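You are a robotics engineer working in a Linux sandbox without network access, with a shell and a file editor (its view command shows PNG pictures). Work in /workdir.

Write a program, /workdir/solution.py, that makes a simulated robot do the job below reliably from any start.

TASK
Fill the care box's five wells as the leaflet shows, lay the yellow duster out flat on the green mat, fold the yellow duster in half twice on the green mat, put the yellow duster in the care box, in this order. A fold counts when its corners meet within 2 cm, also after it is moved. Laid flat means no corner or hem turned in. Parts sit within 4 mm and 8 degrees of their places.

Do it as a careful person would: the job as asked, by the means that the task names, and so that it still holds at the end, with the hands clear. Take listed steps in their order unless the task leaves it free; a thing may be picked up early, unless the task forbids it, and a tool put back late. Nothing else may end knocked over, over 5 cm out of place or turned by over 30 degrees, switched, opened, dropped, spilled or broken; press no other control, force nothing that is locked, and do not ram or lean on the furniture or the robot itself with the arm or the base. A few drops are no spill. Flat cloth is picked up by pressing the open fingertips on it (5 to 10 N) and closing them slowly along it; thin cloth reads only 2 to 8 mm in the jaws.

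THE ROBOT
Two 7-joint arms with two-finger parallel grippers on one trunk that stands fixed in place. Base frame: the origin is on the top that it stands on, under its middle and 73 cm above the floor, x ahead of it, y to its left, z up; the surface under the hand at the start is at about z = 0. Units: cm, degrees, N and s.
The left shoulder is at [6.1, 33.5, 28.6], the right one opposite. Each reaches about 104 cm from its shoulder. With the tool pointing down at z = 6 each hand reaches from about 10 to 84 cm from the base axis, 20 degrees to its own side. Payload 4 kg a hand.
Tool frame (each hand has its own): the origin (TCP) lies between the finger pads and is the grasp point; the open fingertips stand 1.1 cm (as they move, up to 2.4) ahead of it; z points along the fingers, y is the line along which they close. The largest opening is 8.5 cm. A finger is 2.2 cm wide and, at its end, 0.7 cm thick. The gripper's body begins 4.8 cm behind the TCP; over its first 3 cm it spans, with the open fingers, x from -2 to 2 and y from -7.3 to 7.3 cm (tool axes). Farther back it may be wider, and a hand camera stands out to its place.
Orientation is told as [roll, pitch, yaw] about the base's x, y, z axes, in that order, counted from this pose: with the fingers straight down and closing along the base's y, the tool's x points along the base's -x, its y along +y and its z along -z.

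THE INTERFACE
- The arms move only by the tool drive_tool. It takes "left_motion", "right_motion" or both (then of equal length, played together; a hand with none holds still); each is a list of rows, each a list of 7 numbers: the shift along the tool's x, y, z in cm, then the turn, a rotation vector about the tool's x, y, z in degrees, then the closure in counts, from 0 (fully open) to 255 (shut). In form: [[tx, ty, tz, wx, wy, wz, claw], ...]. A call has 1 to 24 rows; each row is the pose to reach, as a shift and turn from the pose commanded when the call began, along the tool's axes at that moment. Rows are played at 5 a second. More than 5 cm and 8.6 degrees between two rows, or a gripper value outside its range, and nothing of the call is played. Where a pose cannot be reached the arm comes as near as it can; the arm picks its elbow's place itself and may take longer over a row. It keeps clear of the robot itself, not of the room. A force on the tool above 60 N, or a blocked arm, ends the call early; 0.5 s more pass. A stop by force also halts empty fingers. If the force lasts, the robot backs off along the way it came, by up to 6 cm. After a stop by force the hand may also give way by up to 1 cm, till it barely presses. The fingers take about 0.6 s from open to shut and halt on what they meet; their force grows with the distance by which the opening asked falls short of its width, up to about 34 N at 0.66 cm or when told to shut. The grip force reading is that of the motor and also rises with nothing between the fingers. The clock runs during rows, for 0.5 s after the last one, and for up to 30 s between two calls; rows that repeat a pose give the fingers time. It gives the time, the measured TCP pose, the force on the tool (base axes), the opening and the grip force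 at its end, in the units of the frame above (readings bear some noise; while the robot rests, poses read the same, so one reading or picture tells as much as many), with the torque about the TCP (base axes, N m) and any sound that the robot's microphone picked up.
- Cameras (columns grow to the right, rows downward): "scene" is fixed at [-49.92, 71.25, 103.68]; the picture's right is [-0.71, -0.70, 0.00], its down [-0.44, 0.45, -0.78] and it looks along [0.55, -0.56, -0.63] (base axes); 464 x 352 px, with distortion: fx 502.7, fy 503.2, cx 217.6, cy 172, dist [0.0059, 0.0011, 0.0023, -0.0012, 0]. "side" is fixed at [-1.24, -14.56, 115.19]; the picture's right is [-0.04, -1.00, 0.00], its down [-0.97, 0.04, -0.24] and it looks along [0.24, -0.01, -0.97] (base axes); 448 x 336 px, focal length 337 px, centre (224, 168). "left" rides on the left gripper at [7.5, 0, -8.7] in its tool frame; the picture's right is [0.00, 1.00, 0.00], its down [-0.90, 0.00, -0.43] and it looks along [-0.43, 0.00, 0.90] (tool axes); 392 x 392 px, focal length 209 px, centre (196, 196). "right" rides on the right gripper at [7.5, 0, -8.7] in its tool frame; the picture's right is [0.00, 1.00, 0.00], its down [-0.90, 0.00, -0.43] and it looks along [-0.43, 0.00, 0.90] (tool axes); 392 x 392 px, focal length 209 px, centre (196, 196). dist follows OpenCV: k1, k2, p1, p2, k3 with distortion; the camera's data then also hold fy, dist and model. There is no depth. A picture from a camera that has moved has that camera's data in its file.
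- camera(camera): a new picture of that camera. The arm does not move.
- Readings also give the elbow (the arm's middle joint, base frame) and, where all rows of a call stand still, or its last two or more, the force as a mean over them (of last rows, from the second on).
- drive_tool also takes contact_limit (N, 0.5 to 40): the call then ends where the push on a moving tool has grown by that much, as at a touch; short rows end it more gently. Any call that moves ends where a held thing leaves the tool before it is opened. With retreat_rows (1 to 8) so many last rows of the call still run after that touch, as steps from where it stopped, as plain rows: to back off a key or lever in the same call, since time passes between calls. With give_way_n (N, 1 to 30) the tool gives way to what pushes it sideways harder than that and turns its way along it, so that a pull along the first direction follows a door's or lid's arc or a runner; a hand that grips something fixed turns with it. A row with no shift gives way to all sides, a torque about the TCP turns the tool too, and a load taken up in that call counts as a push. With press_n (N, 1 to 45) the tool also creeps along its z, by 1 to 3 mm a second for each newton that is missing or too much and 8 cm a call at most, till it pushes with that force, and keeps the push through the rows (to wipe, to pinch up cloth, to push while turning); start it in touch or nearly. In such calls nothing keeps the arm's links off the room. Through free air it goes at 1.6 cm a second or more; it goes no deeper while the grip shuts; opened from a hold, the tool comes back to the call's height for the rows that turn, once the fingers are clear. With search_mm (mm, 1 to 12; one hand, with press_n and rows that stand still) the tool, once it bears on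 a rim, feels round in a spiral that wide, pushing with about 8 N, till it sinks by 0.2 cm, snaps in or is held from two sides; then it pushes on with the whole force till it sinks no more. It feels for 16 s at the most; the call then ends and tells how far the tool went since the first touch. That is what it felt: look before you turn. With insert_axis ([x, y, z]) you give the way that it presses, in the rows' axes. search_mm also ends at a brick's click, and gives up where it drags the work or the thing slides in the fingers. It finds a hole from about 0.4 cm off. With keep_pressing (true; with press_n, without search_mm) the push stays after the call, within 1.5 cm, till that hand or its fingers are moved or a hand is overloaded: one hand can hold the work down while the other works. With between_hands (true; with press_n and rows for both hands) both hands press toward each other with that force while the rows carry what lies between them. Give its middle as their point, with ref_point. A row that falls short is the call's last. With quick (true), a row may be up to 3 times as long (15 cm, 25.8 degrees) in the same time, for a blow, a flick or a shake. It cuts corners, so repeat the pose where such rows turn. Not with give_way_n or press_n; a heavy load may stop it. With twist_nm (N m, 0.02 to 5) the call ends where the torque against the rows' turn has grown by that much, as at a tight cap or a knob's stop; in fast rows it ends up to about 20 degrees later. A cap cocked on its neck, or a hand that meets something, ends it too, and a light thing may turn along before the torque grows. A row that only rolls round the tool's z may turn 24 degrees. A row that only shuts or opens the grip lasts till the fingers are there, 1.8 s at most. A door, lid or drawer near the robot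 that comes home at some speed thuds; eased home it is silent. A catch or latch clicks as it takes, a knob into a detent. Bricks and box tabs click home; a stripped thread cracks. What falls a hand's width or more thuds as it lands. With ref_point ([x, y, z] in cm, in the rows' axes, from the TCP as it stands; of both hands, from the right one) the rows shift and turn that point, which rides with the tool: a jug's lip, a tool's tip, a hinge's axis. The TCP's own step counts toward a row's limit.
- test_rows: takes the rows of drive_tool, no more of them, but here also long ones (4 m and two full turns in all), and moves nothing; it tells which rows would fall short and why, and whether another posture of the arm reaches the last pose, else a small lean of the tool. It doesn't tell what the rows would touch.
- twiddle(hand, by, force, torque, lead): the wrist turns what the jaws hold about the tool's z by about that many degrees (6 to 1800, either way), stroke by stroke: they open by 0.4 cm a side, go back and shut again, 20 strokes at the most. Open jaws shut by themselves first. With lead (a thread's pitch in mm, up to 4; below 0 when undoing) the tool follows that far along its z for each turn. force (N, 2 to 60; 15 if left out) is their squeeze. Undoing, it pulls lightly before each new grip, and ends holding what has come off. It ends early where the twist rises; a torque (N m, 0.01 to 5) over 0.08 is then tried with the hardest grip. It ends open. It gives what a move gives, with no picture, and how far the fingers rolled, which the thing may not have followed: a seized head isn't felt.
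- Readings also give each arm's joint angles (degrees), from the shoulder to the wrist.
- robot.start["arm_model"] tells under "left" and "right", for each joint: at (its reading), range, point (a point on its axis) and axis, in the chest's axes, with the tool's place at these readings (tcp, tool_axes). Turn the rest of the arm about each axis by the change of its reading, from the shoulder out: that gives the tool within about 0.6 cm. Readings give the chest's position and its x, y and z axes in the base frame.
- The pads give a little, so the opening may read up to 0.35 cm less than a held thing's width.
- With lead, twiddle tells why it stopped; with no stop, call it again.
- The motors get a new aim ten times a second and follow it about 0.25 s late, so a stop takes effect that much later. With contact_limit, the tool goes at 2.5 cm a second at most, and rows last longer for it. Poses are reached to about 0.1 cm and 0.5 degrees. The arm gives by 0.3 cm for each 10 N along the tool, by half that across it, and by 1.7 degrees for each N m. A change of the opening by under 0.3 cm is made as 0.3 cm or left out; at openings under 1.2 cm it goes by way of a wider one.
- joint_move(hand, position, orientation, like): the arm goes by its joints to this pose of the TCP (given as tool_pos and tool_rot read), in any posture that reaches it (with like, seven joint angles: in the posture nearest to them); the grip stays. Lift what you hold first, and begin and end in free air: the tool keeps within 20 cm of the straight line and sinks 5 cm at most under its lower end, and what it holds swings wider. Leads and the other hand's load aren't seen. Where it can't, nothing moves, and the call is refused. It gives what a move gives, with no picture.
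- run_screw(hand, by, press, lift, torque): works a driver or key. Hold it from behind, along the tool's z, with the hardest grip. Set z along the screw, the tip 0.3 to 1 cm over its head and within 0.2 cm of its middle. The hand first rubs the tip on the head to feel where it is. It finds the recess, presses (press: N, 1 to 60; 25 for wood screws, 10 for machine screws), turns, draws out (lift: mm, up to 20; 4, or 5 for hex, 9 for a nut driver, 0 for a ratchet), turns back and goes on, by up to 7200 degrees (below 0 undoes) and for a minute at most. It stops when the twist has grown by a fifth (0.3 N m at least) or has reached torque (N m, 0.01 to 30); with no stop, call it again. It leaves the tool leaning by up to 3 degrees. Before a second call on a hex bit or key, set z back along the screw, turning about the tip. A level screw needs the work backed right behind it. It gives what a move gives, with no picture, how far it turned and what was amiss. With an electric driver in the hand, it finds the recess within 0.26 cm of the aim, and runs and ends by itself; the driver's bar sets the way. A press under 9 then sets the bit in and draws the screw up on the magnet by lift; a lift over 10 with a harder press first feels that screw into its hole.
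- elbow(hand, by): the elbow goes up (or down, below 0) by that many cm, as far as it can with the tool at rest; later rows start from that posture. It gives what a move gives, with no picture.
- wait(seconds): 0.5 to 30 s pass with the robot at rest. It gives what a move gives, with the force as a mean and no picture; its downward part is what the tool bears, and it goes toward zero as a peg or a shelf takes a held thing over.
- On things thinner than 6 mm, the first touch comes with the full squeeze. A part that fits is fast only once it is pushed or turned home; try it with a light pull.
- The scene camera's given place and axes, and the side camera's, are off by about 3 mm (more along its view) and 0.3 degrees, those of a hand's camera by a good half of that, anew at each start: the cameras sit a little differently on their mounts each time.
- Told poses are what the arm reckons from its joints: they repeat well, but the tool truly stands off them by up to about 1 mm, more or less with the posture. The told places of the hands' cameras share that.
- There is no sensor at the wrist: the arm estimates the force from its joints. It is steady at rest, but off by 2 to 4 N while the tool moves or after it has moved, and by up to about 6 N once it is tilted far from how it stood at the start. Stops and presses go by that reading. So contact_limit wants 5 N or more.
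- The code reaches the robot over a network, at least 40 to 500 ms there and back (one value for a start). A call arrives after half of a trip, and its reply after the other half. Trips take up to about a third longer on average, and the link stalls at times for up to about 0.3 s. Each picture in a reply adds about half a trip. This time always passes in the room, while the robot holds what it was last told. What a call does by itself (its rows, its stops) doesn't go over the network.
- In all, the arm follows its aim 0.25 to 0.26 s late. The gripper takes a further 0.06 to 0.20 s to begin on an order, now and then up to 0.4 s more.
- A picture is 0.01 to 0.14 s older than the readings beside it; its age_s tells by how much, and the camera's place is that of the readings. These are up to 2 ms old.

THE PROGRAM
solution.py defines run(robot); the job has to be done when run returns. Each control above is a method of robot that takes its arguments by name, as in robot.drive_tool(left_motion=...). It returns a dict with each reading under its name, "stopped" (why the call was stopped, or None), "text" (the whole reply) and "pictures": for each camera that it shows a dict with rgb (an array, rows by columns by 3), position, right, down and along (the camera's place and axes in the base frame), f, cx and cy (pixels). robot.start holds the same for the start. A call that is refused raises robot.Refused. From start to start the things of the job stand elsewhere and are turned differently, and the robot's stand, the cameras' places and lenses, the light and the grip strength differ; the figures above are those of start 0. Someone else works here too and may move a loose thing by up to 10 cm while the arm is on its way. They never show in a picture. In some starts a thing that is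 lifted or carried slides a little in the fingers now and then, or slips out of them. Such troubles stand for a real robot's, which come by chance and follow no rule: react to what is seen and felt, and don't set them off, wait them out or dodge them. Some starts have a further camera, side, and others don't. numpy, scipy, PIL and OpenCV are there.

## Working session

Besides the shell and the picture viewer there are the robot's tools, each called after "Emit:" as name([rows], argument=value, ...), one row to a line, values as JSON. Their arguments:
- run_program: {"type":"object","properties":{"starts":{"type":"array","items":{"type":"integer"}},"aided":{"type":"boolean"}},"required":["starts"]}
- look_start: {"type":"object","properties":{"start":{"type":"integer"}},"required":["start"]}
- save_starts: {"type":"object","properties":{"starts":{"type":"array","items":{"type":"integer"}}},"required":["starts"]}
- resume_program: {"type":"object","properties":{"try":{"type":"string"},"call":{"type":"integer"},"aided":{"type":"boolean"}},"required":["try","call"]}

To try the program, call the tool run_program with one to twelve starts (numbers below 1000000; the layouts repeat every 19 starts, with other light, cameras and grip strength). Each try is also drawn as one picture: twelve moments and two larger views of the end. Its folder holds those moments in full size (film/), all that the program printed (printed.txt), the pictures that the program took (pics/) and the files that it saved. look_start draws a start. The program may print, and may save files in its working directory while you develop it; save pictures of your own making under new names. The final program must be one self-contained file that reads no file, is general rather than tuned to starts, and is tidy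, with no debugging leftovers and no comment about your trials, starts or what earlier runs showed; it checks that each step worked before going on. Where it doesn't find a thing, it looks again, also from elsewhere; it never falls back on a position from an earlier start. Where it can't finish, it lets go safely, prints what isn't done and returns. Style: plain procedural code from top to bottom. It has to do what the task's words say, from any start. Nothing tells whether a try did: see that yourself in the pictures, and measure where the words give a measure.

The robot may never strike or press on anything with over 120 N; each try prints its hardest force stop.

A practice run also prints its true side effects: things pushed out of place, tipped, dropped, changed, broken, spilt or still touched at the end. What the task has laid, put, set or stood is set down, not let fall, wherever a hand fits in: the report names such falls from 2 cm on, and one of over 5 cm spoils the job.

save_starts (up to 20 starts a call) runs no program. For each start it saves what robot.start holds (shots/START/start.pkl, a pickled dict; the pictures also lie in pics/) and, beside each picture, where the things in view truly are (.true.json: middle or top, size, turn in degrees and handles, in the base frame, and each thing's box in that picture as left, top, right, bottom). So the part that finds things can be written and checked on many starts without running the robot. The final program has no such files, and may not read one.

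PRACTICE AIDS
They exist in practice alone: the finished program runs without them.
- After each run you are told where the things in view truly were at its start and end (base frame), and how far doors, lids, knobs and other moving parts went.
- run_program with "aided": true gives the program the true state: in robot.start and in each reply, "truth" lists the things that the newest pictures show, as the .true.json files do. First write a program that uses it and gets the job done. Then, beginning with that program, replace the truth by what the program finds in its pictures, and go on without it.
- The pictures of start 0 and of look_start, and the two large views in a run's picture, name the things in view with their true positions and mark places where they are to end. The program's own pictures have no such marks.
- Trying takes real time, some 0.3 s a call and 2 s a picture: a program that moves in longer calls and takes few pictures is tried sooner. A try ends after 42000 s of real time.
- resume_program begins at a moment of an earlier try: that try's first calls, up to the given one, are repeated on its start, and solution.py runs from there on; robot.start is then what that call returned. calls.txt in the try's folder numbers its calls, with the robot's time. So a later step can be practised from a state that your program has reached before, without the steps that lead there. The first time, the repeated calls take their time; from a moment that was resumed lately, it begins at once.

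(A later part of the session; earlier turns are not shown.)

```bash
cd /workdir && cat s/cloth.py
```

```text
# ---------------------------------------------------------------- seeing the duster

SIDE = 31.2                                 # of the duster
NEAREST = 15.0                              # hanging cloth is clear of the robot's feet from here on
THIN, TWO_LAYERS = 0.1, 0.3                 # the least that the jaws read on it
CELL, PACE = 0.2, 0.25                      # grain of a top view; step along an outline


def on_mat(x, y, z=0):
    return S['mat'][0] + turn(UP, S['mat'][1]) @ [x, y, z]


def on_cloth(place, layers=1):
    return at(place, floor_under(place[None])[0] + 0.25 * layers - 0.1)


def yellow(rgb):
    r, g, b = np.moveaxis(blur(rgb, 0.8), -1, 0)
    excess = (r + g) / 2 - b
    purity = excess / (r + 10)
    core = (purity > 0.45) & (g > 0.65 * r) & (g < 1.05 * r) & (excess > 40)
    if core.sum() < 50:
        return core
    return (r > 0.97 * g) & (g > 0.65 * r) & ((excess > 0.5 * np.median(excess[core])) | (purity > 0.42) & (excess > 25))


def trace(pic, centre, z=0.4):
    """The duster in a picture: its outline counterclockwise, how creased it looks along that, and whether all is in view."""
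    steps = np.arange(-44, 44, CELL)
    places = np.stack(np.meshgrid(centre[0] + steps, centre[1] + steps, [z], indexing='ij'), axis=-1)[:, :, 0]
    uv = project(pic, places)
    rgb, shown = sample(pic['rgb'].astype(np.float32), uv), sample(pic['open'], uv) > 0.9
    mask = cv2.morphologyEx((yellow(rgb) & shown).astype(np.uint8), cv2.MORPH_CLOSE, np.ones((3, 3)))
    loop = max(cv2.findContours(mask, cv2.RETR_EXTERNAL, cv2.CHAIN_APPROX_NONE)[0], key=cv2.contourArea, default=None)
    if loop is None or cv2.contourArea(loop) * CELL ** 2 < 60:
        return None
    inner = cv2.erode(cv2.drawContours(np.zeros_like(mask), [loop], 0, 1, -1), np.ones((5, 5))).astype(np.float32)

    def local_mean(image, cm):
        return blur(image * inner, cm / CELL) / (blur(inner, cm / CELL) + 1e-6)

    tone = np.log(rgb + 25)
    creases = local_mean(sum(np.abs(local_mean(t, 0.3) - local_mean(t, 1.2)) for t in (tone[..., 1], tone[..., 2])), 2)
    cells = tuple(loop[::-1, 0, ::-1].T)
    line = ndimage.gaussian_filter1d(np.column_stack([places[cells], creases[cells]]), 1.5, axis=0, mode='wrap')
    line = line if area(line) > 0 else line[::-1]
    run = np.cumsum(np.linalg.norm((line - np.roll(line, 1, 0))[:, :2], axis=1))
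    line = np.stack([np.interp(np.arange(0, run[-1], PACE), run, column, period=run[-1]) for column in line.T], axis=1)
    return dict(outline=line[:, :3] * [1, 1, 0], creases=line[:, 3], whole=cv2.erode(shown * np.uint8(1), np.ones((5, 5)))[cells].all())


def area(outline):
    return float(np.sum(outline[:, 0] * np.roll(outline[:, 1], -1) - outline[:, 1] * np.roll(outline[:, 0], -1)) / 2)


def bends(outline, near, far):
    """At each point of an outline: the inner angle between the stretches near to far cm either way, and its middle heading."""
    back, on = (np.roll(outline, s * int(far / PACE), 0) - np.roll(outline, s * int(near / PACE), 0) for s in (1, -1))
    angle = np.degrees(np.arctan2(np.cross(on, back)[:, 2], (on * back).sum(axis=1))) % 360
    return angle, np.degrees(np.arctan2(on[:, 1], on[:, 0])) + angle / 2


def tips(outline):
    angle = bends(outline, 0, 2)[0]
    return np.flatnonzero((angle == ndimage.minimum_filter1d(angle, 21, mode='wrap')) & (angle < 145))


def rectangle(outline):
    """The least rectangle round an outline: its middle, its yaw, its depth along that and its width."""
    yaw = (cv2.minAreaRect(outline[:, :2].astype(np.float32))[2] + 45) % 90 - 45
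    local = outline @ turn(UP, yaw)
    return turn(UP, yaw) @ (local.max(axis=0) + local.min(axis=0)) / 2, yaw, *np.ptp(local, axis=0)[:2]


def corners(outline):
    """Where the lines along an outline's four sides meet: far left, near left, near right, far right."""
    ends = np.linalg.norm(frame(*rectangle(outline), 0, 99)[:, None] - outline, axis=2).argmin(axis=1)
    lines = []
    for a, b in zip(np.roll(ends, 1), ends):
        run = outline[(a + np.arange(10, max((b - a) % len(outline) - 10, 12))) % len(outline), :2]
        normal = np.linalg.svd(run - run.mean(axis=0))[2][1]
        lines.append([*normal, -normal @ run.mean(axis=0)])
    meets = np.cross(lines, np.roll(lines, -1, 0))
    return meets / (meets[:, 2:] + 1e-9) * [1, 1, 0]


def measures(outline):
    """An outline's sides (far, left, near, right), and how far it stays from each of their corners."""
    points = corners(outline)
    return np.linalg.norm(points - np.roll(points, 1, 0), axis=1), np.linalg.norm(points[:, None] - outline, axis=2).min(axis=1)


def lies_on_mat(outline):
    return np.abs((outline - S['mat'][0]) @ turn(UP, S['mat'][1]))[:, :2].max() < 21


def stand_by(hand):
    """Takes a hand off the mat."""
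    if hand == 'left':
        park(hand)
    else:
        travel(hand, leaning(hand, at([24, S['mat'][0][1] - 36], 24), 0))


def look_at_duster(centre, height=52, hand='left', tag='look'):
    """The whole duster from above. Looks from other places till it is in view."""
    z, elsewhere = max(centre[2], 0.4), [on_mat(-4, 26), on_mat(0, 0), on_mat(2, -30), on_mat(10, 24), on_mat(-16, 40)]
    for attempt in range(8):
        stand_by(other(hand))
        pose = eye_pose(hand, at(centre, height), 0, 8)
        shape = pose and travel(hand, pose) and trace(picture(hand, tag), centre, z)
        if shape and (shape['whole'] or attempt > 2):
            du(tag); log('area %.0f' % area(shape['outline']), 'sides, cuts', *(m.round(1) for m in measures(shape['outline'])))  #D
            for either in HANDS:
                straighten(either)
            return shape
        log('LOOK AGAIN', centre, bool(pose), bool(shape))  #D
        centre = rectangle(shape['outline'])[0] if shape else elsewhere[attempt % len(elsewhere)]
        hand, height = 'left' if centre[1] > on_mat(0, -20)[1] else 'right', min(height + 10, 52)
    raise Failed('the duster is nowhere to be seen')


# ---------------------------------------------------------------- holding cloth

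def at_tips(tip, R):
    """The pose in which the lowest edge of the fingertips is at the height of tip."""
    return tip - TIP * R[:, 2] + 1.1 * abs(R[2, 0]) * UP, R


def leaning(hand, tip, yaw, away=ORIGIN):
    """A pose for the fingertips, the wrist leaning by the vector away (degrees) and along the arm as its reach needs."""
    base = Rot.from_rotvec(np.cross(UP, away), degrees=True).as_matrix() @ downward(yaw)
    side, best = np.cross(tip - SHOULDER[hand], UP), (-np.inf, None)
    for angle in sorted(range(-44, 70, 2), key=abs):
        pose = at_tips(tip, turn(side, angle) @ base)
        best = max(best, (slack(hand, *pose), pose), key=lambda b: b[0])
        if best[0] > 1:
            break
    return best[1]


def limbs(hand, p, R):
    """Balls (x, y, z, radius) that cover a hand, its camera and its arm."""
    local = np.array([[0, 1.6, 0, 1.6], [0, -1.6, 0, 1.6], [0, 3.5, -5.5, 2.8], [0, -3.5, -5.5, 2.8], [7.5, 0, -10.5, 3.4],
                      *([0, 0, -z, 4.4] for z in (10, 15, 20, 25, WRIST))])
    q = np.radians(posture(hand, p, R)[0])
    wrist = p - WRIST * R[:, 2]
    elbow = SHOULDER[hand] + UPPER_ARM * (np.sin(q[1]) * way(heading(wrist - SHOULDER[hand])) + np.cos(q[1]) * UP)
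    return np.vstack([np.column_stack([p + local[:, :3] @ R.T, local[:, 3]]), np.linspace([*wrist, 4.6], [*elbow, 5], 6)[1:],
                      np.linspace([*elbow, 5], [*SHOULDER[hand], 5.5], 7)[1:]])


def hold_poses(hand, grip, keys):
    """A hand's poses for keys (middle, spin, widening) of a pair of hands; grip is its (offset from their middle, yaw)."""
    offset, yaw = grip
    span, poses = 2 * np.linalg.norm(offset), []
    for middle, spin, more in keys:
        out = turn(UP, spin) @ offset * 2 / max(span, 1)
        tip = middle + out * (span + more) / 2
        across = np.clip(1.8 * (tip[1] - 12), 0, 36) * np.clip((tip[2] - 1.2) / 7, 0, 1) * (hand == 'right') * out[0] ** 2
        poses.append(leaning(hand, tip, yaw + spin, out * np.clip(1.5 * (25 - span - more), 0, 19) + across * way(-90)))
    return poses


def pinch_choices(hand, spot, middle, keys, points):
    """The ways for a hand to pinch at a spot (place, closing line, strictness) and to follow keys, as (cost, pose, yaw, balls)."""
    place, closing, strictness = spot
    choices = []
    for yaw in closing + 90 + np.arange(0, 360, 15):
        cost = strictness * abs(wrap(2 * (yaw - closing - 90))) / 2
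        later = hold_poses(hand, (at(place - middle, 0), yaw), keys) if cost < 100 else None
        if later is None or any(slack(hand, *pose) < 0 or clearance(*pose, 4, points) < 0.5 for pose in later):
            continue
        rolls = [posture(hand, *pose)[0][6] for pose in later]
        for tilt in (0, 8, -8, 16, -16, 24, -24, 32, -32, 40):
            p, R = at_tips(place, downward(yaw, tilt))
            roll = np.array([posture(hand, p, R)[0][6]] + rolls)
            if (min(slack(hand, p + z * UP, R) for z in (0, 7)) >= 0 and np.abs(np.diff(roll)).max(initial=0) < 170
                    and clearance(p, R, 5, points) > 0.5):
                strain = abs(tilt) + 0.04 * np.abs(roll).max() + 0.5 * max(0, np.abs(roll).max() - 130)
                choices.append((cost + strain, (p, R), yaw, [limbs(hand, *pose) for pose in [(p, R)] + later]))
    return sorted(choices, key=lambda choice: choice[0])[:70]


def pinch_plans(spots, lift, lay, margin=5):
    """Ways for one hand or both to pinch at spots and to follow the keys of lift and lay clear of each other.

    The cheapest comes first; each of the others has a wrist turned differently.
    """
    middle, points = np.mean([spot[0] for spot in spots.values()], axis=0), obstacles()
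    choices = [pinch_choices(hand, spot, middle, [lift[-1], lay[-1]], points) for hand, spot in spots.items()]
    if not all(choices):
        return
    costs = sum(np.meshgrid(*([choice[0] for choice in c] for c in choices), indexing='ij'))
    yaws = np.array(np.meshgrid(*([choice[2] for choice in c] for c in choices), indexing='ij'))
    if len(choices) == 2:
        a, b = (np.array([choice[3] for choice in c]) for c in choices)
        room = np.array([(np.linalg.norm(balls[:, :, None, :3] - b[:, :, None, :, :3], axis=-1)
                          - balls[:, :, None, 3] - b[:, :, None, :, 3]).min(axis=(1, 2, 3)) for balls in a])
        costs = costs + np.where(room < 1.5, np.inf, 8 * np.maximum(0, margin - room))
    for _ in range(4):
        if costs.min() < np.inf:
            best = {hand: c[k] for hand, c, k in zip(spots, choices, np.unravel_index(np.argmin(costs), costs.shape))}
            yield dict(cost=costs.min(), lift=lift, lay=lay, poses={hand: choice[1] for hand, choice in best.items()},
                       grips={hand: (at(spots[hand][0] - middle, 0), choice[2]) for hand, choice in best.items()})
            costs[np.all([np.abs(wrap(y - choice[2])) < 40 for y, choice in zip(yaws, best.values())], axis=0)] = np.inf


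def reach_down(plan, gap):
    """Sets the fingertips just above the cloth, if the arms can follow the whole plan. Returns whether it did."""
    poses = plan['poses']
    log('GRIPS', *(p + TIP * R[:, 2] for p, R in poses.values()), 'cost %.0f spin %.0f' % (plan['cost'], plan['lift'][-1][1]), *[(round(wrap(g[1])), round(np.degrees(np.arcsin(poses[h][1][2, 0])))) for h, g in plan['grips'].items()])  #D
    ways = {}
    for hand, (p, R) in poses.items():
        beside = p + 9 * UP + unit(SHOULDER[hand] * [0, 1, 0]) * 10 * (len(poses) - 1)
        path = next(ways_to(hand, (beside if slack(hand, beside, R) > 0 else p + 9 * UP, R)), None)
        if path is None:
            return False
        ways[hand] = path[:-1] + [(p + 6 * UP, R, claw(gap))]
    return (reachable({hand: path + [poses[hand]] + hold_poses(hand, plan['grips'][hand], plan['lift'] + plan['lay'])
                       for hand, path in ways.items()})
            and move(ways, hold=2) and move({hand: [(p + 0.3 * UP, R)] for hand, (p, R) in poses.items()}, step=2.5))


def first_reached(plans, gap):
    return next((plan for plan in plans if reach_down(plan, gap)), None)


def pinch(hands, gap, force, pinning=None):
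    """Presses the open fingertips on the cloth, shuts them along it and lifts a little.

    With pinning, a direction for each hand, the finger on that side stays where it is and the other sweeps up to it.
    """
    for wait in (3, 0, 0):
        shares = [0] * wait + list(np.linspace(0, 1, 7)[1:]) + [1]
        closures = [claw(gap * (1 - f)) for f in shares[:-2]] + [SHUT] * 2
        if play({hand: [(S['aim'][hand][0] + f * gap / 2 * (pinning[hand] if pinning else 0), S['aim'][hand][1], c)
                        for f, c in zip(shares, closures)] for hand in hands}, press_n=force):
            break
        gap = max(reading(hand, 'finger_gap') for hand in hands)
    pinched = [reading(hand, 'finger_gap') for hand in hands]  #D
    play({hand: [(measured(hand)[0] + z * UP, S['aim'][hand][1], SHUT) for z in (0.2, 0.2, 0.7, 1.4, 2.2, 2.2)] for hand in hands})
    log('pinched', pinched, [reading(hand, 'finger_gap') for hand in hands], 'gap %.1f F %.0f' % (gap, force))  #D


def holds_cloth(hands):
    return all(reading(hand, 'finger_gap') > THIN for hand in hands)


def release(hands, gap=4.5):
    stay(hands, [claw(gap)] * 7, [0, 0, 0, 1, 3, 6, 10])


def take_cloth(poses, centre, gap, force):
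    """Pinches the cloth in each hand; one that finds none tries again farther in. Returns whether all hold some."""
    pinch(list(poses), gap, force)
    for hand, (p, R) in poses.items():
        for attempt in (1, 2, 3):
            if reading(hand, 'finger_gap') < 1.5 * THIN:
                stay([hand], [claw(gap + 0.3 * attempt)] * 3, [-0.8, -0.8, 0.5])
                move({hand: [(p + 0.5 * attempt * way(heading(centre - p)) + 0.3 * UP, R)]}, step=1)
                pinch([hand], gap + 0.3 * attempt, force + 2)
    if holds_cloth(poses):
        return True
    release(list(poses))
    return False


def swing(grips, keys, step=4.5, **options):
    """Takes the hands through keys (middle, spin, widening), also if one loses the cloth. Returns whether they got through."""
    fine = [keys[0]]
    for a, b in zip(keys, keys[1:]):
        count = int(np.ceil(max(np.linalg.norm(b[0] - a[0]) / 9, abs(b[1] - a[1]) / 20, abs(b[2] - a[2]) / 6, 0.1)))
        fine += [[u + (v - u) * (k + 1) / count for u, v in zip(a, b)] for k in range(count)]
    ways = {hand: hold_poses(hand, grip, fine) for hand, grip in grips.items()}
    for _ in range(3):
        if move(ways, step=step, **options):
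            return True
        if 'left the tool' not in S['last']['text'] or 'contact_limit' in options:
            break
        nearest = np.argmin(sum(np.linalg.norm([p - S['aim'][hand][0] for p, R in ways[hand]], axis=1) for hand in ways))
        ways = {hand: path[nearest:] for hand, path in ways.items()}
    return False


def lift_keys(start, top, spin, more=0):
< truncated lines 287-318 >
...se (sense 1) or clockwise."""
    angle = bends(outline, 0.75, 4)[0][index]
    if angle < 65:
        place, inward = tip_spot(outline, index)
        return place, inward, 0.3
    run = outline[(index + sense * np.arange(4, 20)) % len(outline)]
    along = unit(run[-4:].mean(axis=0) - run[:4].mean(axis=0))
    inward = sense * np.cross(UP, along)
    start = run.mean(axis=0) + along * (along @ (outline[index] - run.mean(axis=0)))
    aside = np.clip(1.7 + depth / np.tan(np.radians(min(angle, 120))), 0.5, 3)
    return on_cloth(start + aside * along + depth * inward), heading(inward), strictness


def thin_ends(shape):
    """Points of the outline that stand out and look like one layer; the best first."""
    outline = shape['outline']
    merit = np.linalg.norm(outline - outline.mean(axis=0), axis=1) - 200 * shape['creases']
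    merit -= [max([0] + [9 - dist(point, place) for place in S['held']]) for point in outline]
    peaks = np.flatnonzero(merit == ndimage.maximum_filter1d(merit, 41, mode='wrap'))
    near = [min(tips(outline), key=lambda k: dist(outline[k], outline[peak]), default=peak) for peak in peaks]
    return [k if dist(outline[k], outline[peak]) < 3 else peak
            for _, k, peak in sorted(zip(-merit[peaks], near, peaks))]


def drag_out(shape):
    """Hangs the duster from one point and trails it across the mat, so that a corner comes last. Returns whether it did."""
    outline = shape['outline']
    places = [on_mat(2, y, z) for y, z in ((33, 45), (14, 32), (-11, 3), (-14, 1.2))]
    for index in thin_ends(shape)[:4]:
        place, inward = tip_spot(outline, index)
        plans = [plan for sense in (1, -1) for plan in lay_plans({'left': hem_spot(outline, index, sense, 2.3, 0.5)}, places, 0)]
        plan = first_reached(sorted(plans, key=lambda plan: plan['cost'])[:3], 3.6)
        if plan:
            S.update(held=[place], trail=90, repeats=0)
            if not take_cloth(plan['poses'], outline.mean(axis=0), 3.6, 7):
                return False
            swing(plan['grips'], plan['lift'], hold=1)
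            lay(plan['grips'], [(on_mat(2, 25, 41), 0, 0)] + plan['lay'])
            release(['left'])
            S['held'] = [places[-1]]
            return True
    return False


def hem_pairs(shape):
    """Stretches (cost, from, to) of the outline that may be a hem, with a corner at one end at least; the likeliest first."""
    outline, count, ends = shape['outline'], len(shape['outline']), tips(shape['outline'])
    doubt = 100 * shape['creases'] + 10
    doubt[ends] += np.minimum(0.3 * np.abs(bends(outline, 0, 2)[0][ends] - 100), 9) - 10
    depth = outline @ way(S['trail'])
    doubt[ends] -= 4 * (depth[ends] > depth.max() - 3)
    pairs = set()
    for a in ends:
        for sense in (1, -1):
            options = []
            for steps in range(int(14 / PACE), min(int(40 / PACE), count // 2)):
                run = (a + sense * np.arange(steps + 1)) % count
                b, chord = run[-1], outline[run[-1]] - outline[a]
                span = np.linalg.norm(chord)
                if 15 < span < 33.5 and (b in ends or steps % 6 == 0):
                    bulge = sense * np.cross(outline[run] - outline[a], chord / span)[:, 2]
                    held = sum(any(dist(outline[k], place) < 7 for place in S['held']) for k in (a, b))
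                    parallel = abs(chord @ way(S['trail'])) < 0.5 * span
                    cost = (doubt[a] + doubt[b] + 0.5 * min(doubt[a], doubt[b]) + 3 * bulge.max() - 3 * bulge.min()
                            + max(0, 30.5 - span) + (0, 0, 12)[held] + 5 * S['repeats'] * parallel * (span < 29.5)
                            + 15 * sum(dist(outline[k], place) < 5 for k in (a, b) for place in S['missed']))
                    options.append((round(cost, 1), *(a, b)[::sense]))
            pairs.update(sorted(options)[:1])
    return sorted(pairs)


def hem_plans(outline, a, b, depth):
    """The ways for both hands to take a stretch of the outline and to lay the duster out behind it, the stretch leading."""
    out = heading(outline[b] - outline[a]) - 90
    spots = [hem_spot(outline, k, sense, depth, 0.8 if area(outline) > 0.55 * SIDE ** 2 else 0.5) for k, sense in ((a, 1), (b, -1))]
    span = dist(spots[0][0], spots[1][0])
    length = float(np.hypot(27.7, max(0, 27 - span)))
    for toward, (right, left) in ((0, spots), (180, spots[::-1])):
        spin = wrap(toward - out)
        x = max(on_mat(13.5, 0)[0], NEAREST + length + 9) if toward == 0 else max(on_mat(-13.5, 0)[0], NEAREST + 6)
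        places = lay_way(at([x, on_mat(0, max(span, 24) / 2 - 14)[1]], 0), toward, length, length + 9)
        for plan in lay_plans({'left': left, 'right': right}, places, spin) if abs(spin) < 125 else ():
            yield dict(plan, cost=plan['cost'] + 0.1 * abs(spin), span=span, toward=toward, ends=outline[[a, b]])


def draw_taut(plan):
    """Moves the left hand away from the right one till the cloth pulls on that. Returns by how much."""
    top, spin, _ = plan['lift'][-1]
    most, rest = 33 - plan['span'], reading('right', 'wrist_force')[1]
    p, R = measured('left')
    for _ in range(3):
        done = swing({'left': plan['grips']['left']}, [(top + most / 2 * way(90), spin, most)], step=0.5, contact_limit=5)
        pull = reading('right', 'wrist_force')[1] - rest
        log('pull %.1f' % pull, [reading(h, 'finger_gap') for h in HANDS])  #D
        if done or pull > 1.3 or not holds_cloth(HANDS):
            break
    after = measured('left')
    more = (after[0] + TIP * after[1][:, 2] - p - TIP * R[:, 2])[1]
    log('taut %.1f -> %.1f' % (plan['span'], plan['span'] + more))  #D
    return more - 0.8


def leave_hem(toward):
    """Opens the jaws on a hem that they have laid. If they are square to it they first tip it outward."""
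    square = holds_cloth(HANDS) and all(abs(S['aim'][hand][1][0, 1]) > 0.9 for hand in HANDS)
    tipping = turn(way(toward - 90), 25 * square)
    move({hand: [at_tips(at(p + TIP * R[:, 2], 1.05), tipping @ R)] for hand, (p, R) in S['aim'].items()}, step=0.7)
    out = tipping @ way(toward) * square
    play({hand: [(p + gap / 2 * out + z * UP, R, claw(gap)) for gap, z in zip([1.5, 3] + [4.5] * 6, (0, 0, 0, 0, 1, 3, 6, 10))]
          for hand, (p, R) in S['aim'].items()})


def smooth_corners(outline):
    """Strokes the corners flat, two at a time: the inner finger holds the cloth down, the outer one slides out over the corner."""
    points = corners(outline)
    gaps = [1.3] * 2 + list(np.linspace(1.3, 6.8, 10)) + [6.8] * 2
    for pair in ((0, 3), (1, 2)):
        outs = {hand: unit(points[k] - points.mean(axis=0)) for hand, k in zip(HANDS, pair)}
        spots = {hand: (on_cloth(points[k] - 5.5 * outs[hand]), heading(outs[hand]), 2) for hand, k in zip(HANDS, pair)}
        keys = [(at(spots['left'][0] + spots['right'][0], 16) / 2, 0, 0)]
        if first_reached(pinch_plans(spots, keys, keys), gaps[0]):
            play({hand: [(p + (gap - gaps[0]) / 2 * outs[hand] - 0.15 * max(0, gap - 4) * UP, R, claw(gap)) for gap in gaps]
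                  for hand, (p, R) in S['aim'].items()}, press_n=4)
            stay(HANDS, [claw(gaps[-1])] * 4, [1, 3, 6, 10])


def lay_out(shape, gap, force, inset):
    """Lifts the duster by its likeliest hem, draws that taut and lays the rest out behind it. Returns whether it did."""
    outline, plans = shape['outline'], []
    for cost, a, b in hem_pairs(shape)[:5]:
        if sum(rank < cost for rank, plan in plans) < 6:
            plans += [(cost + 0.08 * plan['cost'], plan) for plan in hem_plans(outline, a, b, gap / 2 + inset)]
    plan = first_reached((plan for _, plan in sorted(plans, key=lambda p: p[0])[:12]), gap)
    if plan is None:
        return False
    log('LAY span %.1f to %d' % (plan['span'], plan['toward']), 'var', gap, force, inset)  #D
    if not take_cloth(plan['poses'], outline.mean(axis=0), gap, force):
        S['missed'] += list(plan['ends'])
        return False
    swing(plan['grips'], plan['lift'], hold=2)
    more = draw_taut(plan) if plan['span'] < 26.8 and holds_cloth(HANDS) else np.clip(27.9 - plan['span'], 0.2, 0.6)
    du('hang')  #D
    lay(plan['grips'], [(at(place, max(place[2], 2.3)) + more / 2 * way(90), spin, more) for place, spin, _ in plan['lay']])
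    du('laid')  #D
    leave_hem(plan['toward'])
    S.update(held=[measured(hand)[0] for hand in HANDS], trail=plan['toward'] + 180, missed=[],
             repeats=(S['repeats'] if abs(plan['lift'][-1][1]) < 40 else 0) + 1)
    return True


def is_flat(outline, allowance):
    sides, cuts = measures(outline)
    return (sides.min() > 30 - allowance and cuts.max() < 0.9 + allowance and area(outline) > 940 - 25 * allowance
            and lies_on_mat(outline))


def spread(shape):
    """Lays the duster out flat on the mat. Returns its outline.

    Where a lay brings no gain the jaws had several layers, so the next one takes another bite.
    """
    S.update(held=[], missed=[], trail=90, repeats=0)
    bites = ((4.2, 7, 0.3), (2.8, 5, 0), (3, 4, 1.2))
    lays = stalls = smoothings = 0
    for _ in range(30):
        if area(shape['outline']) > 915 and measures(shape['outline'])[0].min() > 29:
            smooth_corners(shape['outline'])
            shape = look_at_duster(on_mat(0, 0), tag='smooth')
            if is_flat(shape['outline'], min(0.1 * smoothings, 0.4)):
                return shape['outline']
            smoothings += 1
        share = area(shape['outline']) / SIDE ** 2
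        hang = share < 0.45 and lays % 4 == 0 or len(S['missed']) > 4
        done = drag_out(shape) if hang else lay_out(shape, *(bites[stalls * S['sense'] % 3] if share < 0.7 else (4.2, 7, -0.1)))
        if not done:
            S['missed'] += [ORIGIN]
        elif hang:
            S['missed'] = []
        lays = lays + done if share < 0.45 else 1
        shape = look_at_duster(on_mat(2, 5 * hang) if done else rectangle(shape['outline'])[0], tag='op')
        stalls = 0 if hang or area(shape['outline']) / SIDE ** 2 > share + 0.15 else stalls + 1
    raise Failed('the duster does not come to lie flat')


# ---------------------------------------------------------------- folding and stowing the duster

def take_ridge(poses, gap, force, least):
    """Pinches a ridge up with both hands. One that has too little strokes it flat again and presses harder."""
    pinch(HANDS, gap, force)
    for hand, (p, R) in poses.items():
        for more in (5, 10):
            if reading(hand, 'finger_gap') < least[hand]:
                move({hand: [(p, R)]}, step=1)
                stay([hand], [S['claw'][hand]] * 3 + [claw(g) for g in np.linspace(1.3, gap, 4)], press_n=force)
                pinch([hand], gap, force + more)
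    return holds_cloth(HANDS)


def fold(left, right, places, gap, force, least):
    """Lifts the duster at two spots, so that its halves hang together, and lays it down with that crease leading."""
    closing = heading(left - right) - 90
    spots = {'left': (left, closing, 5), 'right': (right, closing, 5)}
    spin = wrap(heading(places[-1] - places[0]) - closing)
    plan = first_reached((plan for margin in (6, 9) for plan in lay_plans(spots, places, spin, 0.2, margin)), gap)
    if plan is None:
        return
    if take_ridge(plan['poses'], gap, force, least):
        du('ridge')  #D
        swing(plan['grips'], plan['lift'], step=3.2, hold=1)
        du('hang')  #D
        lay(plan['grips'], plan['lay'])
        du('laid')  #D
    release(HANDS, 5)


def fold_once(outline):
    """Folds the flat duster across. The middle of each side is measured from the hem that was not pinched."""
    far_left, near_left, near_right, far_right = corners(outline)
    sense = -np.sign(way(S['trail'])[0])
    left, right = ((far + near) / 2 + sense * unit(far - near) * max(0, SIDE - dist(far, near)) / 2
                   for far, near in ((far_left, near_left), (far_right, near_right)))
    inward = 2 * unit(right - left)
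    end = on_mat(max(11, NEAREST + 34 - S['mat'][0][0]), -3)
    fold(on_cloth(left + inward), on_cloth(right - inward), lay_way(end, 0, 14.2 + (4.6 - S['gap1']) / 4, 28), S['gap1'], 7,
         {'left': 1.5 * THIN, 'right': 1.5 * THIN})
    return look_at_duster(end - 6.4 * way(0), 38, tag='fold1')


def fold_again(outline):
    """Folds the strip in half; the right hand, at its open side, must have both layers."""
    far_left, near_left, near_right, far_right = corners(outline)
    far, near = (far_left + far_right) / 2, (near_left + near_right) / 2
    inward = unit(near - far)
    fold(on_cloth(far + 2.3 * inward, 2), on_cloth(near - 2 * inward, 2), lay_way(on_mat(4.6, -16), -90, 14.4, 28), 3, 18,
         {'left': 1.5 * THIN, 'right': TWO_LAYERS})
    return look_at_duster(on_mat(4.6, -10, 0.7), 30, 'right', tag='fold2')


def is_folded(outline, depth, width):
    sides, cuts = measures(outline)
    return np.abs(sides - [width, depth, width, depth]).max() < 2.5 and cuts.max() < 2.5


def stow(outline):
    """Takes the packet by its second crease, one finger holding it down while the other sweeps up, and trails it into the box."""
    far_left, near_left, near_right, far_right = corners(outline)
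    yaw = heading(far_right - near_right)
    place = on_cloth((far_right + near_right) / 2 + 1.6 * way(yaw + 90), 3)
    p, R = at_tips(place, turn(way(yaw), 7) @ downward(yaw))
    keys = [(in_box([3.1, y, z]), S['box'][1] - yaw, 0) for y, z in ((10, 8), (0, 7), (-4, 4), (-6, 2.4))]
    plan = dict(cost=0, poses={'right': (p, R)}, grips={'right': (ORIGIN, yaw)}, lift=[(at(place, 6), 0, 0)], lay=keys)
    if reach_down(plan, 4.6):
        pinch(['right'], 4.6, 14, {'right': way(yaw + 90)})
        if holds_cloth(['right']):
            swing(plan['grips'], plan['lift'] + keys, step=2.5)
        release(['right'], 5)
    return look_at_duster(in_box([3.1, 0, 1.4]), 34, 'right', tag='stow')


def lies_in_box(outline):
    local = (outline - in_box([3.1, 0, 0])) @ turn(UP, S['box'][1])
    return (np.abs(local[:, :2]) < [10.3, 11.9]).all()


def put_duster_away():
    """Spreads, folds and stows the duster. Where a step goes wrong it begins again with the spreading."""
    shape = look_at_duster(on_mat(-8, 33), 46, tag='heap')
    for _ in range(4):
        S['done'] = 1
        outline = spread(shape)
        log('RESULT flat')  #D
        S['done'] = 2
        shape = fold_once(outline)
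        pairs('fold1')  #D
        if not is_folded(shape['outline'], SIDE / 2, SIDE):
            continue
        shape = fold_again(shape['outline'])
        pairs('fold2')  #D
        for _ in range(3):
            if is_folded(shape['outline'], SIDE / 2, SIDE / 2) and lies_on_mat(shape['outline']):
                S['done'] = 3
                shape = stow(shape['outline'])
                pairs('stow')  #D
                if is_folded(shape['outline'], SIDE / 2, SIDE / 2) and lies_in_box(shape['outline']):
                    return
    raise Failed('the duster does not stay folded')
```

```bash
cd /workdir && cat s/motion.py s/debug.py s/main.py
```

```text
"""Fills the care box's wells, spreads the duster, folds it twice and puts it in the box."""
import cv2
import numpy as np
from scipy import ndimage, spatial
from scipy.spatial.transform import Rotation as Rot

UP = np.array([0.0, 0.0, 1.0])
HANDS = ('left', 'right')
SHOULDER = {'left': np.array([6.0, 33.0, 28.6]), 'right': np.array([6.0, -33.0, 28.6])}
UPPER_ARM, FOREARM, WRIST = 42.1, 31.4, 30.95
TIP = 2.35                                  # fingertips ahead of the TCP, jaws half shut or less
EYE = np.array([7.5, 0.0, -8.7])            # hand camera in the tool frame
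ZERO_POSE = np.diag([-1.0, 1.0, -1.0])
SHUT = 255

S = {}                                      # robot, newest readings, commanded poses, things found


class Failed(Exception):
    """A step could not be done."""


# ---------------------------------------------------------------- geometry

def unit(v):
    return np.asarray(v, float) / np.linalg.norm(v)


def wrap(angle):
    return (angle + 180) % 360 - 180


def heading(v):
    return float(np.degrees(np.arctan2(v[1], v[0])))


def way(angle):
    return np.array([np.cos(np.radians(angle)), np.sin(np.radians(angle)), 0.0])


def at(p, z):
    return np.array([p[0], p[1], z], float)


def dist(a, b):
    return float(np.hypot(a[0] - b[0], a[1] - b[1]))


def turn(axis, angle):
    return Rot.from_rotvec(unit(axis) * angle, degrees=True).as_matrix()


def downward(yaw, tilt=0):
    """Tool axes with the camera on the side yaw, the fingers tilted toward that side about their closing line."""
    c, s = np.cos(np.radians(tilt)), np.sin(np.radians(tilt))
    return np.stack([c * way(yaw) + s * UP, way(yaw - 90), s * way(yaw) - c * UP], axis=1)


def lean_and_yaw(R):
    axis = np.cross(-UP, R[:, 2])
    size = np.linalg.norm(axis)
    lean = axis / size * np.arctan2(size, -R[2, 2]) if size > 1e-9 else axis
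    return lean, heading(Rot.from_rotvec(-lean).apply(R[:, 0]))


def ring(centre, radius, z, count=16):
    a = np.linspace(0, 2 * np.pi, count, endpoint=False)
    return np.stack([centre[0] + radius * np.cos(a), centre[1] + radius * np.sin(a), np.full(count, float(z))], axis=1)


def frame(centre, yaw, length, width, z, step=1.0):
    """Points along the sides of a level rectangle, counterclockwise."""
    corners = [at(centre, z) + u * length / 2 * way(yaw) + v * width / 2 * way(yaw + 90)
               for u, v in ((1, 1), (-1, 1), (-1, -1), (1, -1), (1, 1))]
    return np.vstack([np.linspace(a, b, int(np.ceil(dist(a, b) / step)), endpoint=False)
                      for a, b in zip(corners, corners[1:])])


# ---------------------------------------------------------------- the arms

def posture(hand, p, R):
    """Elbow-up joint angles for a pose, and the distance from shoulder to wrist."""
    w = p - WRIST * R[:, 2] - SHOULDER[hand]
    span = np.linalg.norm(w)
    a, b, d = UPPER_ARM, FOREARM, np.clip(span, 12, UPPER_ARM + FOREARM - 0.01)
    q1 = np.arctan2(w[1], w[0])
    q2 = np.arccos(w[2] / span) - np.arccos((a * a + d * d - b * b) / (2 * a * d))
    q4 = np.pi - np.arccos((a * a + b * b - d * d) / (2 * a * b))
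    M = (turn(UP, np.degrees(q1)) @ turn([0, 1, 0], np.degrees(q2 + q4))).T @ R * [-1, -1, 1]
    q5, q6, q7 = np.arctan2(M[1, 2], M[0, 2]), np.arccos(np.clip(M[2, 2], -1, 1)), np.arctan2(M[2, 1], -M[2, 0])
    s = 1 if hand == 'left' else -1
    return np.degrees([-s * q1, q2, 0, q4, s * q5, q6, s * q7]), span


def slack(hand, p, R):
    """How far inside its comfortable range the arm is at a pose, in cm; below 0 when outside."""
    q, span = posture(hand, p, R)
    return min(span - 27.5, 70.5 - span, (105 - q[5]) / 3, (166 - abs(q[6])) / 8, (150 - abs(q[4])) / 8)


def reading(hand, name):
    return S['last'][hand + '_' + name]


def measured(hand):
    R = Rot.from_euler('xyz', reading(hand, 'tool_rot'), degrees=True).as_matrix() @ ZERO_POSE
    return np.array(reading(hand, 'tool_pos'), float), R


def claw(gap):
    return float(np.interp(gap, [0, 4.17, 5.24, 8.52], [229, 126.5, 100, 0]))


def begin(robot):
    S.update(robot=robot, last=robot.start, parts={}, seated=set(), done=0)
    if 'clock' not in robot.start: S['last'] = robot.wait(seconds=0.5)  #D
    S['aim'] = {hand: measured(hand) for hand in HANDS}
    S['claw'] = {hand: claw(reading(hand, 'finger_gap')) for hand in HANDS}


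def rows_for(hand, path):
    p0, R0 = S['aim'][hand]
    return [[*map(float, R0.T @ (p - p0)), *map(float, Rot.from_matrix(R0.T @ R).as_rotvec(degrees=True)), float(c)]
            for p, R, c in path]


def play(paths, **options):
    """Plays rows, given for each hand as (position, axes, closure). Returns whether all were reached.

    Rows count from the commanded pose. The note of that is set right whenever a hand has come to rest.
    """
    count = max(len(path) for path in paths.values())
    for k in range(0, count, 24):
        part = {hand: (path + path[-1:] * (count - len(path)))[k:k + 24] for hand, path in paths.items()}
        reply = S['last'] = S['robot'].drive_tool(**{h + '_motion': rows_for(h, part[h]) for h in part}, **options)
        S['calls'] += 1  #D
        short = bool(reply['stopped']) or 'short' in reply['text']
        if short: log('SHORT', *[measured(h)[0] for h in part], ' '.join(l[:130] for l in said(reply) if 'allow a turn' not in l))  #D
        for hand, path in part.items():
            p, R, S['claw'][hand] = path[-1]
            here, axes = measured(hand)
            resting = len(path) > 1 and np.allclose(path[-2][0], p) and np.allclose(path[-2][1], R)
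            if not short and 'press_n' not in options and np.linalg.norm(here - p) > 0.6: log('LAG', hand, p, here - p)  #D
            if 'press_n' in options and not reply['stopped']:
                p, R = here + 0.03 * options['press_n'] * axes[:, 2], axes
            elif short or resting:
                p, R = here, axes
            S['aim'][hand] = (p, R)
        if short:
            return False
    return True


def move(ways, step=4.5, hold=0, **options):
    """Moves the hands together through waypoints (position, axes[, closure])."""
    count = max(len(w) for w in ways.values())
    points = {hand: [(*S['aim'][hand], S['claw'][hand])] for hand in ways}
    for hand, w in ways.items():
        for goal in w + w[-1:] * (count - len(w)):
            points[hand].append((goal[0], goal[1], goal[2] if len(goal) > 2 else points[hand][-1][2]))
    spins = {h: [Rot.from_matrix(a[1].T @ b[1]).as_rotvec() for a, b in zip(P, P[1:])] for h, P in points.items()}
    costs = [max(max(np.linalg.norm(P[i + 1][0] - P[i][0]) / step, np.degrees(np.linalg.norm(spins[h][i])) / 8, 1e-3)
                 for h, P in points.items()) for i in range(count)]
    ends = np.concatenate([[0], np.cumsum(costs)])
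    paths = {hand: [] for hand in ways}
    for t in np.linspace(0, ends[-1], int(np.ceil(ends[-1])) + 1)[1:]:
        i = min(np.searchsorted(ends, t) - 1, count - 1)
        f = (t - ends[i]) / costs[i]
        for hand, P in points.items():
            R = P[i][1] @ Rot.from_rotvec(spins[hand][i] * f).as_matrix()
            paths[hand].append((P[i][0] + f * (P[i + 1][0] - P[i][0]), R, P[i + 1][2]))
    return play({hand: path + path[-1:] * hold for hand, path in paths.items()}, **options)


def stay(hands, closures, rises=None, **options):
    """Works the jaws on the spot, or straight above it."""
    rises = [0] * len(closures) if rises is None else rises
    return play({h: [(S['aim'][h][0] + z * UP, S['aim'][h][1], c) for c, z in zip(closures, rises)] for h in hands},
                **options)


def settle(hand, pose, step=2.5):
    """Brings a hand to rest at a pose, as exactly as its readings tell."""
    for _ in range(3):
        move({hand: [pose]}, step=step, hold=2)
        if np.linalg.norm(S['aim'][hand][0] - pose[0]) < 0.06:
            break


def reachable(ways):
    """Whether the hands can go together through their poses."""
    S['calls'] += 1  #D
    try:
        text = S['robot'].test_rows(**{hand + '_motion': rows_for(hand, [(*pose[:2], 0) for pose in poses])
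                                       for hand, poses in ways.items()})['text']
    except S['robot'].Refused as e:
        log('TEST REFUSED', e)  #D
        return False
    if 'short' in text: log('TEST', text[:200])  #D
    return 'short' not in text


def route(hand, start, goal, bow=0, count=8):
    """Waypoints on which the wrist swings round the shoulder and the last joint keeps off its stop, bowed sideways."""
    ends = []
    for p, R in (start, goal):
        w = p - WRIST * R[:, 2] - SHOULDER[hand]
        lean, yaw = lean_and_yaw(R)
        ends.append([np.hypot(w[0], w[1]), heading(w), p[2], wrap(yaw - heading(w)), *turn(UP, -heading(w)) @ lean])
    poses = []
    for k, (radius, bearing, z, yaw, *lean) in enumerate(np.linspace(*ends, count + 1)[1:], 1):
        R = turn(UP, bearing) @ Rot.from_rotvec(lean).as_matrix() @ downward(yaw)
        aside = bow * np.sin(np.pi * k / count) * way(heading(goal[0] - start[0]) + 90)
        poses.append((at(SHOULDER[hand] + radius * way(bearing) + WRIST * R[:, 2] + aside, z), R))
    return poses


def raised(pose, z):
    return at(pose[0], max(pose[0][2], z)), pose[1]


def repose(hand, pose):
    """Goes to a pose by the joints, ending elbow-up. Returns whether the arm did."""
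    p, R = pose
    angles = Rot.from_matrix(R @ ZERO_POSE).as_euler('xyz', degrees=True)
    try:
        S['last'] = S['robot'].joint_move(hand=hand, position=p.tolist(), orientation=angles.tolist(),
                                          like=posture(hand, p, R)[0].tolist())
    except S['robot'].Refused as e:
        log('REFUSED', hand, p, e)  #D
        return False
    S['calls'] += 1  #D
    S['last'] = S['robot'].wait(seconds=0.5)
    S['calls'] += 1  #D
    S['aim'][hand] = measured(hand)
    return np.linalg.norm(S['aim'][hand][0] - p) < 1.5


def askew(hand):
    """How far the joints have wandered from the elbow-up posture, in degrees."""
    return np.abs(posture(hand, *measured(hand))[0] - reading(hand, 'joint angles')).max()


def straighten(hand):
    """Brings an arm whose hand is in free air back to the elbow-up posture, if it has wandered far from it."""
    if askew(hand) > 60:
        show(hand, 'ASKEW')  #D
        side = SHOULDER[hand] * [0, 1, 0] / 33
        places = [np.array([x, 0, z]) + y * side for x, y, z in ((42, 42, 34), (26, 68, 34), (50, 24, 36))]
        any(repose(hand, pose) for pose in [S['aim'][hand]] + [(p, downward(heading(p - SHOULDER[hand]))) for p in places])


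def ways_to(hand, goal, height=16, count=8):
    """Lists of waypoints to a pose, clear of the leaflet and no lower than height on the way."""
    start = raised(S['aim'][hand], height)
    for bow in (0, 12, -12, 24, -24):
        path = route(hand, start, raised(goal, height), bow, count)
        if all(clearance(*pose, 8.5, leaflet()) > 0.5 for pose in path):
            yield [start] + path + [goal]


def free_way(hand, goal, height=16):
    """The first way to a pose that the arm can follow, or None."""
    return next((path for path in ways_to(hand, goal, height) if reachable({hand: path})), None)


def travel(hand, goal, height=16):
    """Takes an empty hand to a pose, opening it on the way. Returns whether it got there."""
    path = free_way(hand, goal, height)
    if path and move({hand: path[:1] + [(*pose, 0) for pose in path[1:]]}):
        return True
    move({hand: [raised(S['aim'][hand], 26)]})
    stay([hand], [0])
    return repose(hand, raised(goal, 26)) and move({hand: [goal]})


def park(hand):
    """Takes a hand out of the other one's way."""
    p, yaw = ([36, 52, 30], 25) if hand == 'left' else ([24, -70, 32], -60)
    pose = np.array(p, float), downward(yaw)
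    if np.linalg.norm(S['aim'][hand][0] - p) > 3:
        travel(hand, pose)
    straighten(hand)


def other(hand):
    return HANDS[hand == 'left']


def eye_pose(hand, eye, yaw, tilt=0):
    """The pose that puts a hand's camera at eye, or as near below it as the arm reaches."""
    for drop in range(0, 30, 2):
        for more in (0, 6, 12, 18, 24):
            R = downward(yaw, tilt + more)
            z = eye[2] - drop
            p = at(eye, z) - way(yaw) * z * np.tan(np.radians(more)) - R @ EYE
            if slack(hand, p, R) >= 0:
                return p, R
    return None


def picture(hand, tag=None):
    reply = S['robot'].camera(camera=hand)
    keep(reply, hand, tag)  #D
    return study(reply['pictures'][hand], measured(hand), reading(hand, 'finger_gap'))


import pickle, time
np.set_printoptions(precision=2, suppress=True, linewidth=200)
T0 = time.time(); S.update(calls=0, n=0, truth={})
def log(*a):
    with open('log.txt', 'a') as f:
        print('[%5.1f|%4.0f|%d]' % (S['last']['clock'], time.time() - T0, S['calls']), *a, file=f)
def said(r):
    return [l for l in r['text'].split('\n') if not l.startswith(('left_', 'right_', 'chest', 'clock', 'truth'))]
def keep(r, cam, tag):
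    S['calls'] += 1; S['n'] += 1
    for t in r.get('truth') or []: S['truth'][t['name'] + (' top' if 'top' in t else '')] = t
    pickle.dump({'pic': r['pictures'][cam], 'truth': r.get('truth'), 'read': {k: v for k, v in S['last'].items() if k not in ('pictures', 'truth', 'text')}}, open('p%02d_%s.pkl' % (S['n'], tag or cam), 'wb'))
def show(h, tag=''):
    r = S['last']
    log(tag, h, r[h + '_tool_pos'], 'F', r[h + '_wrist_force'], 'gap', r[h + '_finger_gap'], 'gf', r[h + '_grip_force'], 'q', np.round(r[h + '_joint angles']).astype(int))
def shows(hands, tag=''):
    for h in hands: show(h, tag)
def true(name):
    for t in S['last'].get('truth') or []: S['truth'][t['name'] + (' top' if 'top' in t else '')] = t
    return S['truth'].get(name)
def du(tag=''):
    t = true('yellow duster')
    if t: log(tag, 'duster', t['own_corners'], t['top_z'], t['lies_open'])
NAMES = {'jar': 'beeswax jar', 'bottle': 'oak oil bottle', 'green pot': 'green touch-up pot', 'blue pot': 'blue touch-up pot', 'cork': 'cork block'}
def told(name):
    t = true(NAMES[name])
    log('found', name, S['parts'][name], t and (t['centre'], t['yaw'], t['tilt']), np.round(S['fit'][:2], 2))


def pairs(tag):
    t = true('yellow duster')
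    if t:
        C = np.array(t['own_corners']); log('RESULT', tag, sorted(round(float(np.linalg.norm(C[i] - C[j])), 1) for i in range(4) for j in range(i)))


# ---------------------------------------------------------------- the job

STEPS = ('fill the wells', 'lay the duster out flat', 'fold it twice', 'put it in the box')


def let_go_safely():
    """Lowers whatever a hand still holds till it rests, opens the hand and lifts it clear."""
    for hand in HANDS:
        p, R = S['aim'][hand] = measured(hand)
        gap = reading(hand, 'finger_gap')
        if S['claw'][hand] == SHUT and gap > THIN:
            move({hand: [(at(p, TIP + 1), R)]}, step=0.5, contact_limit=6)
            let_go(hand, min(gap + 2, 8.5))
        move({hand: [raised(S['aim'][hand], 20)]})


def run(robot):
    begin(robot)
    key = int(round(robot.start['right_tool_pos'][0] * 100)); S.update(gap1=(3.0, 4.6)[key % 2], sense=(1, -1)[key // 2 % 2]); log('KEY', S['gap1'], S['sense'])  #D
    try:
        fill_wells()
        put_duster_away()
        log('DONE')  #D
    except (Failed, robot.Refused) as trouble:
        log('FAILED', trouble)  #D
        print(f"Not done: {', '.join(STEPS[S['done']:])} ({trouble}).")
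        let_go_safely()
```

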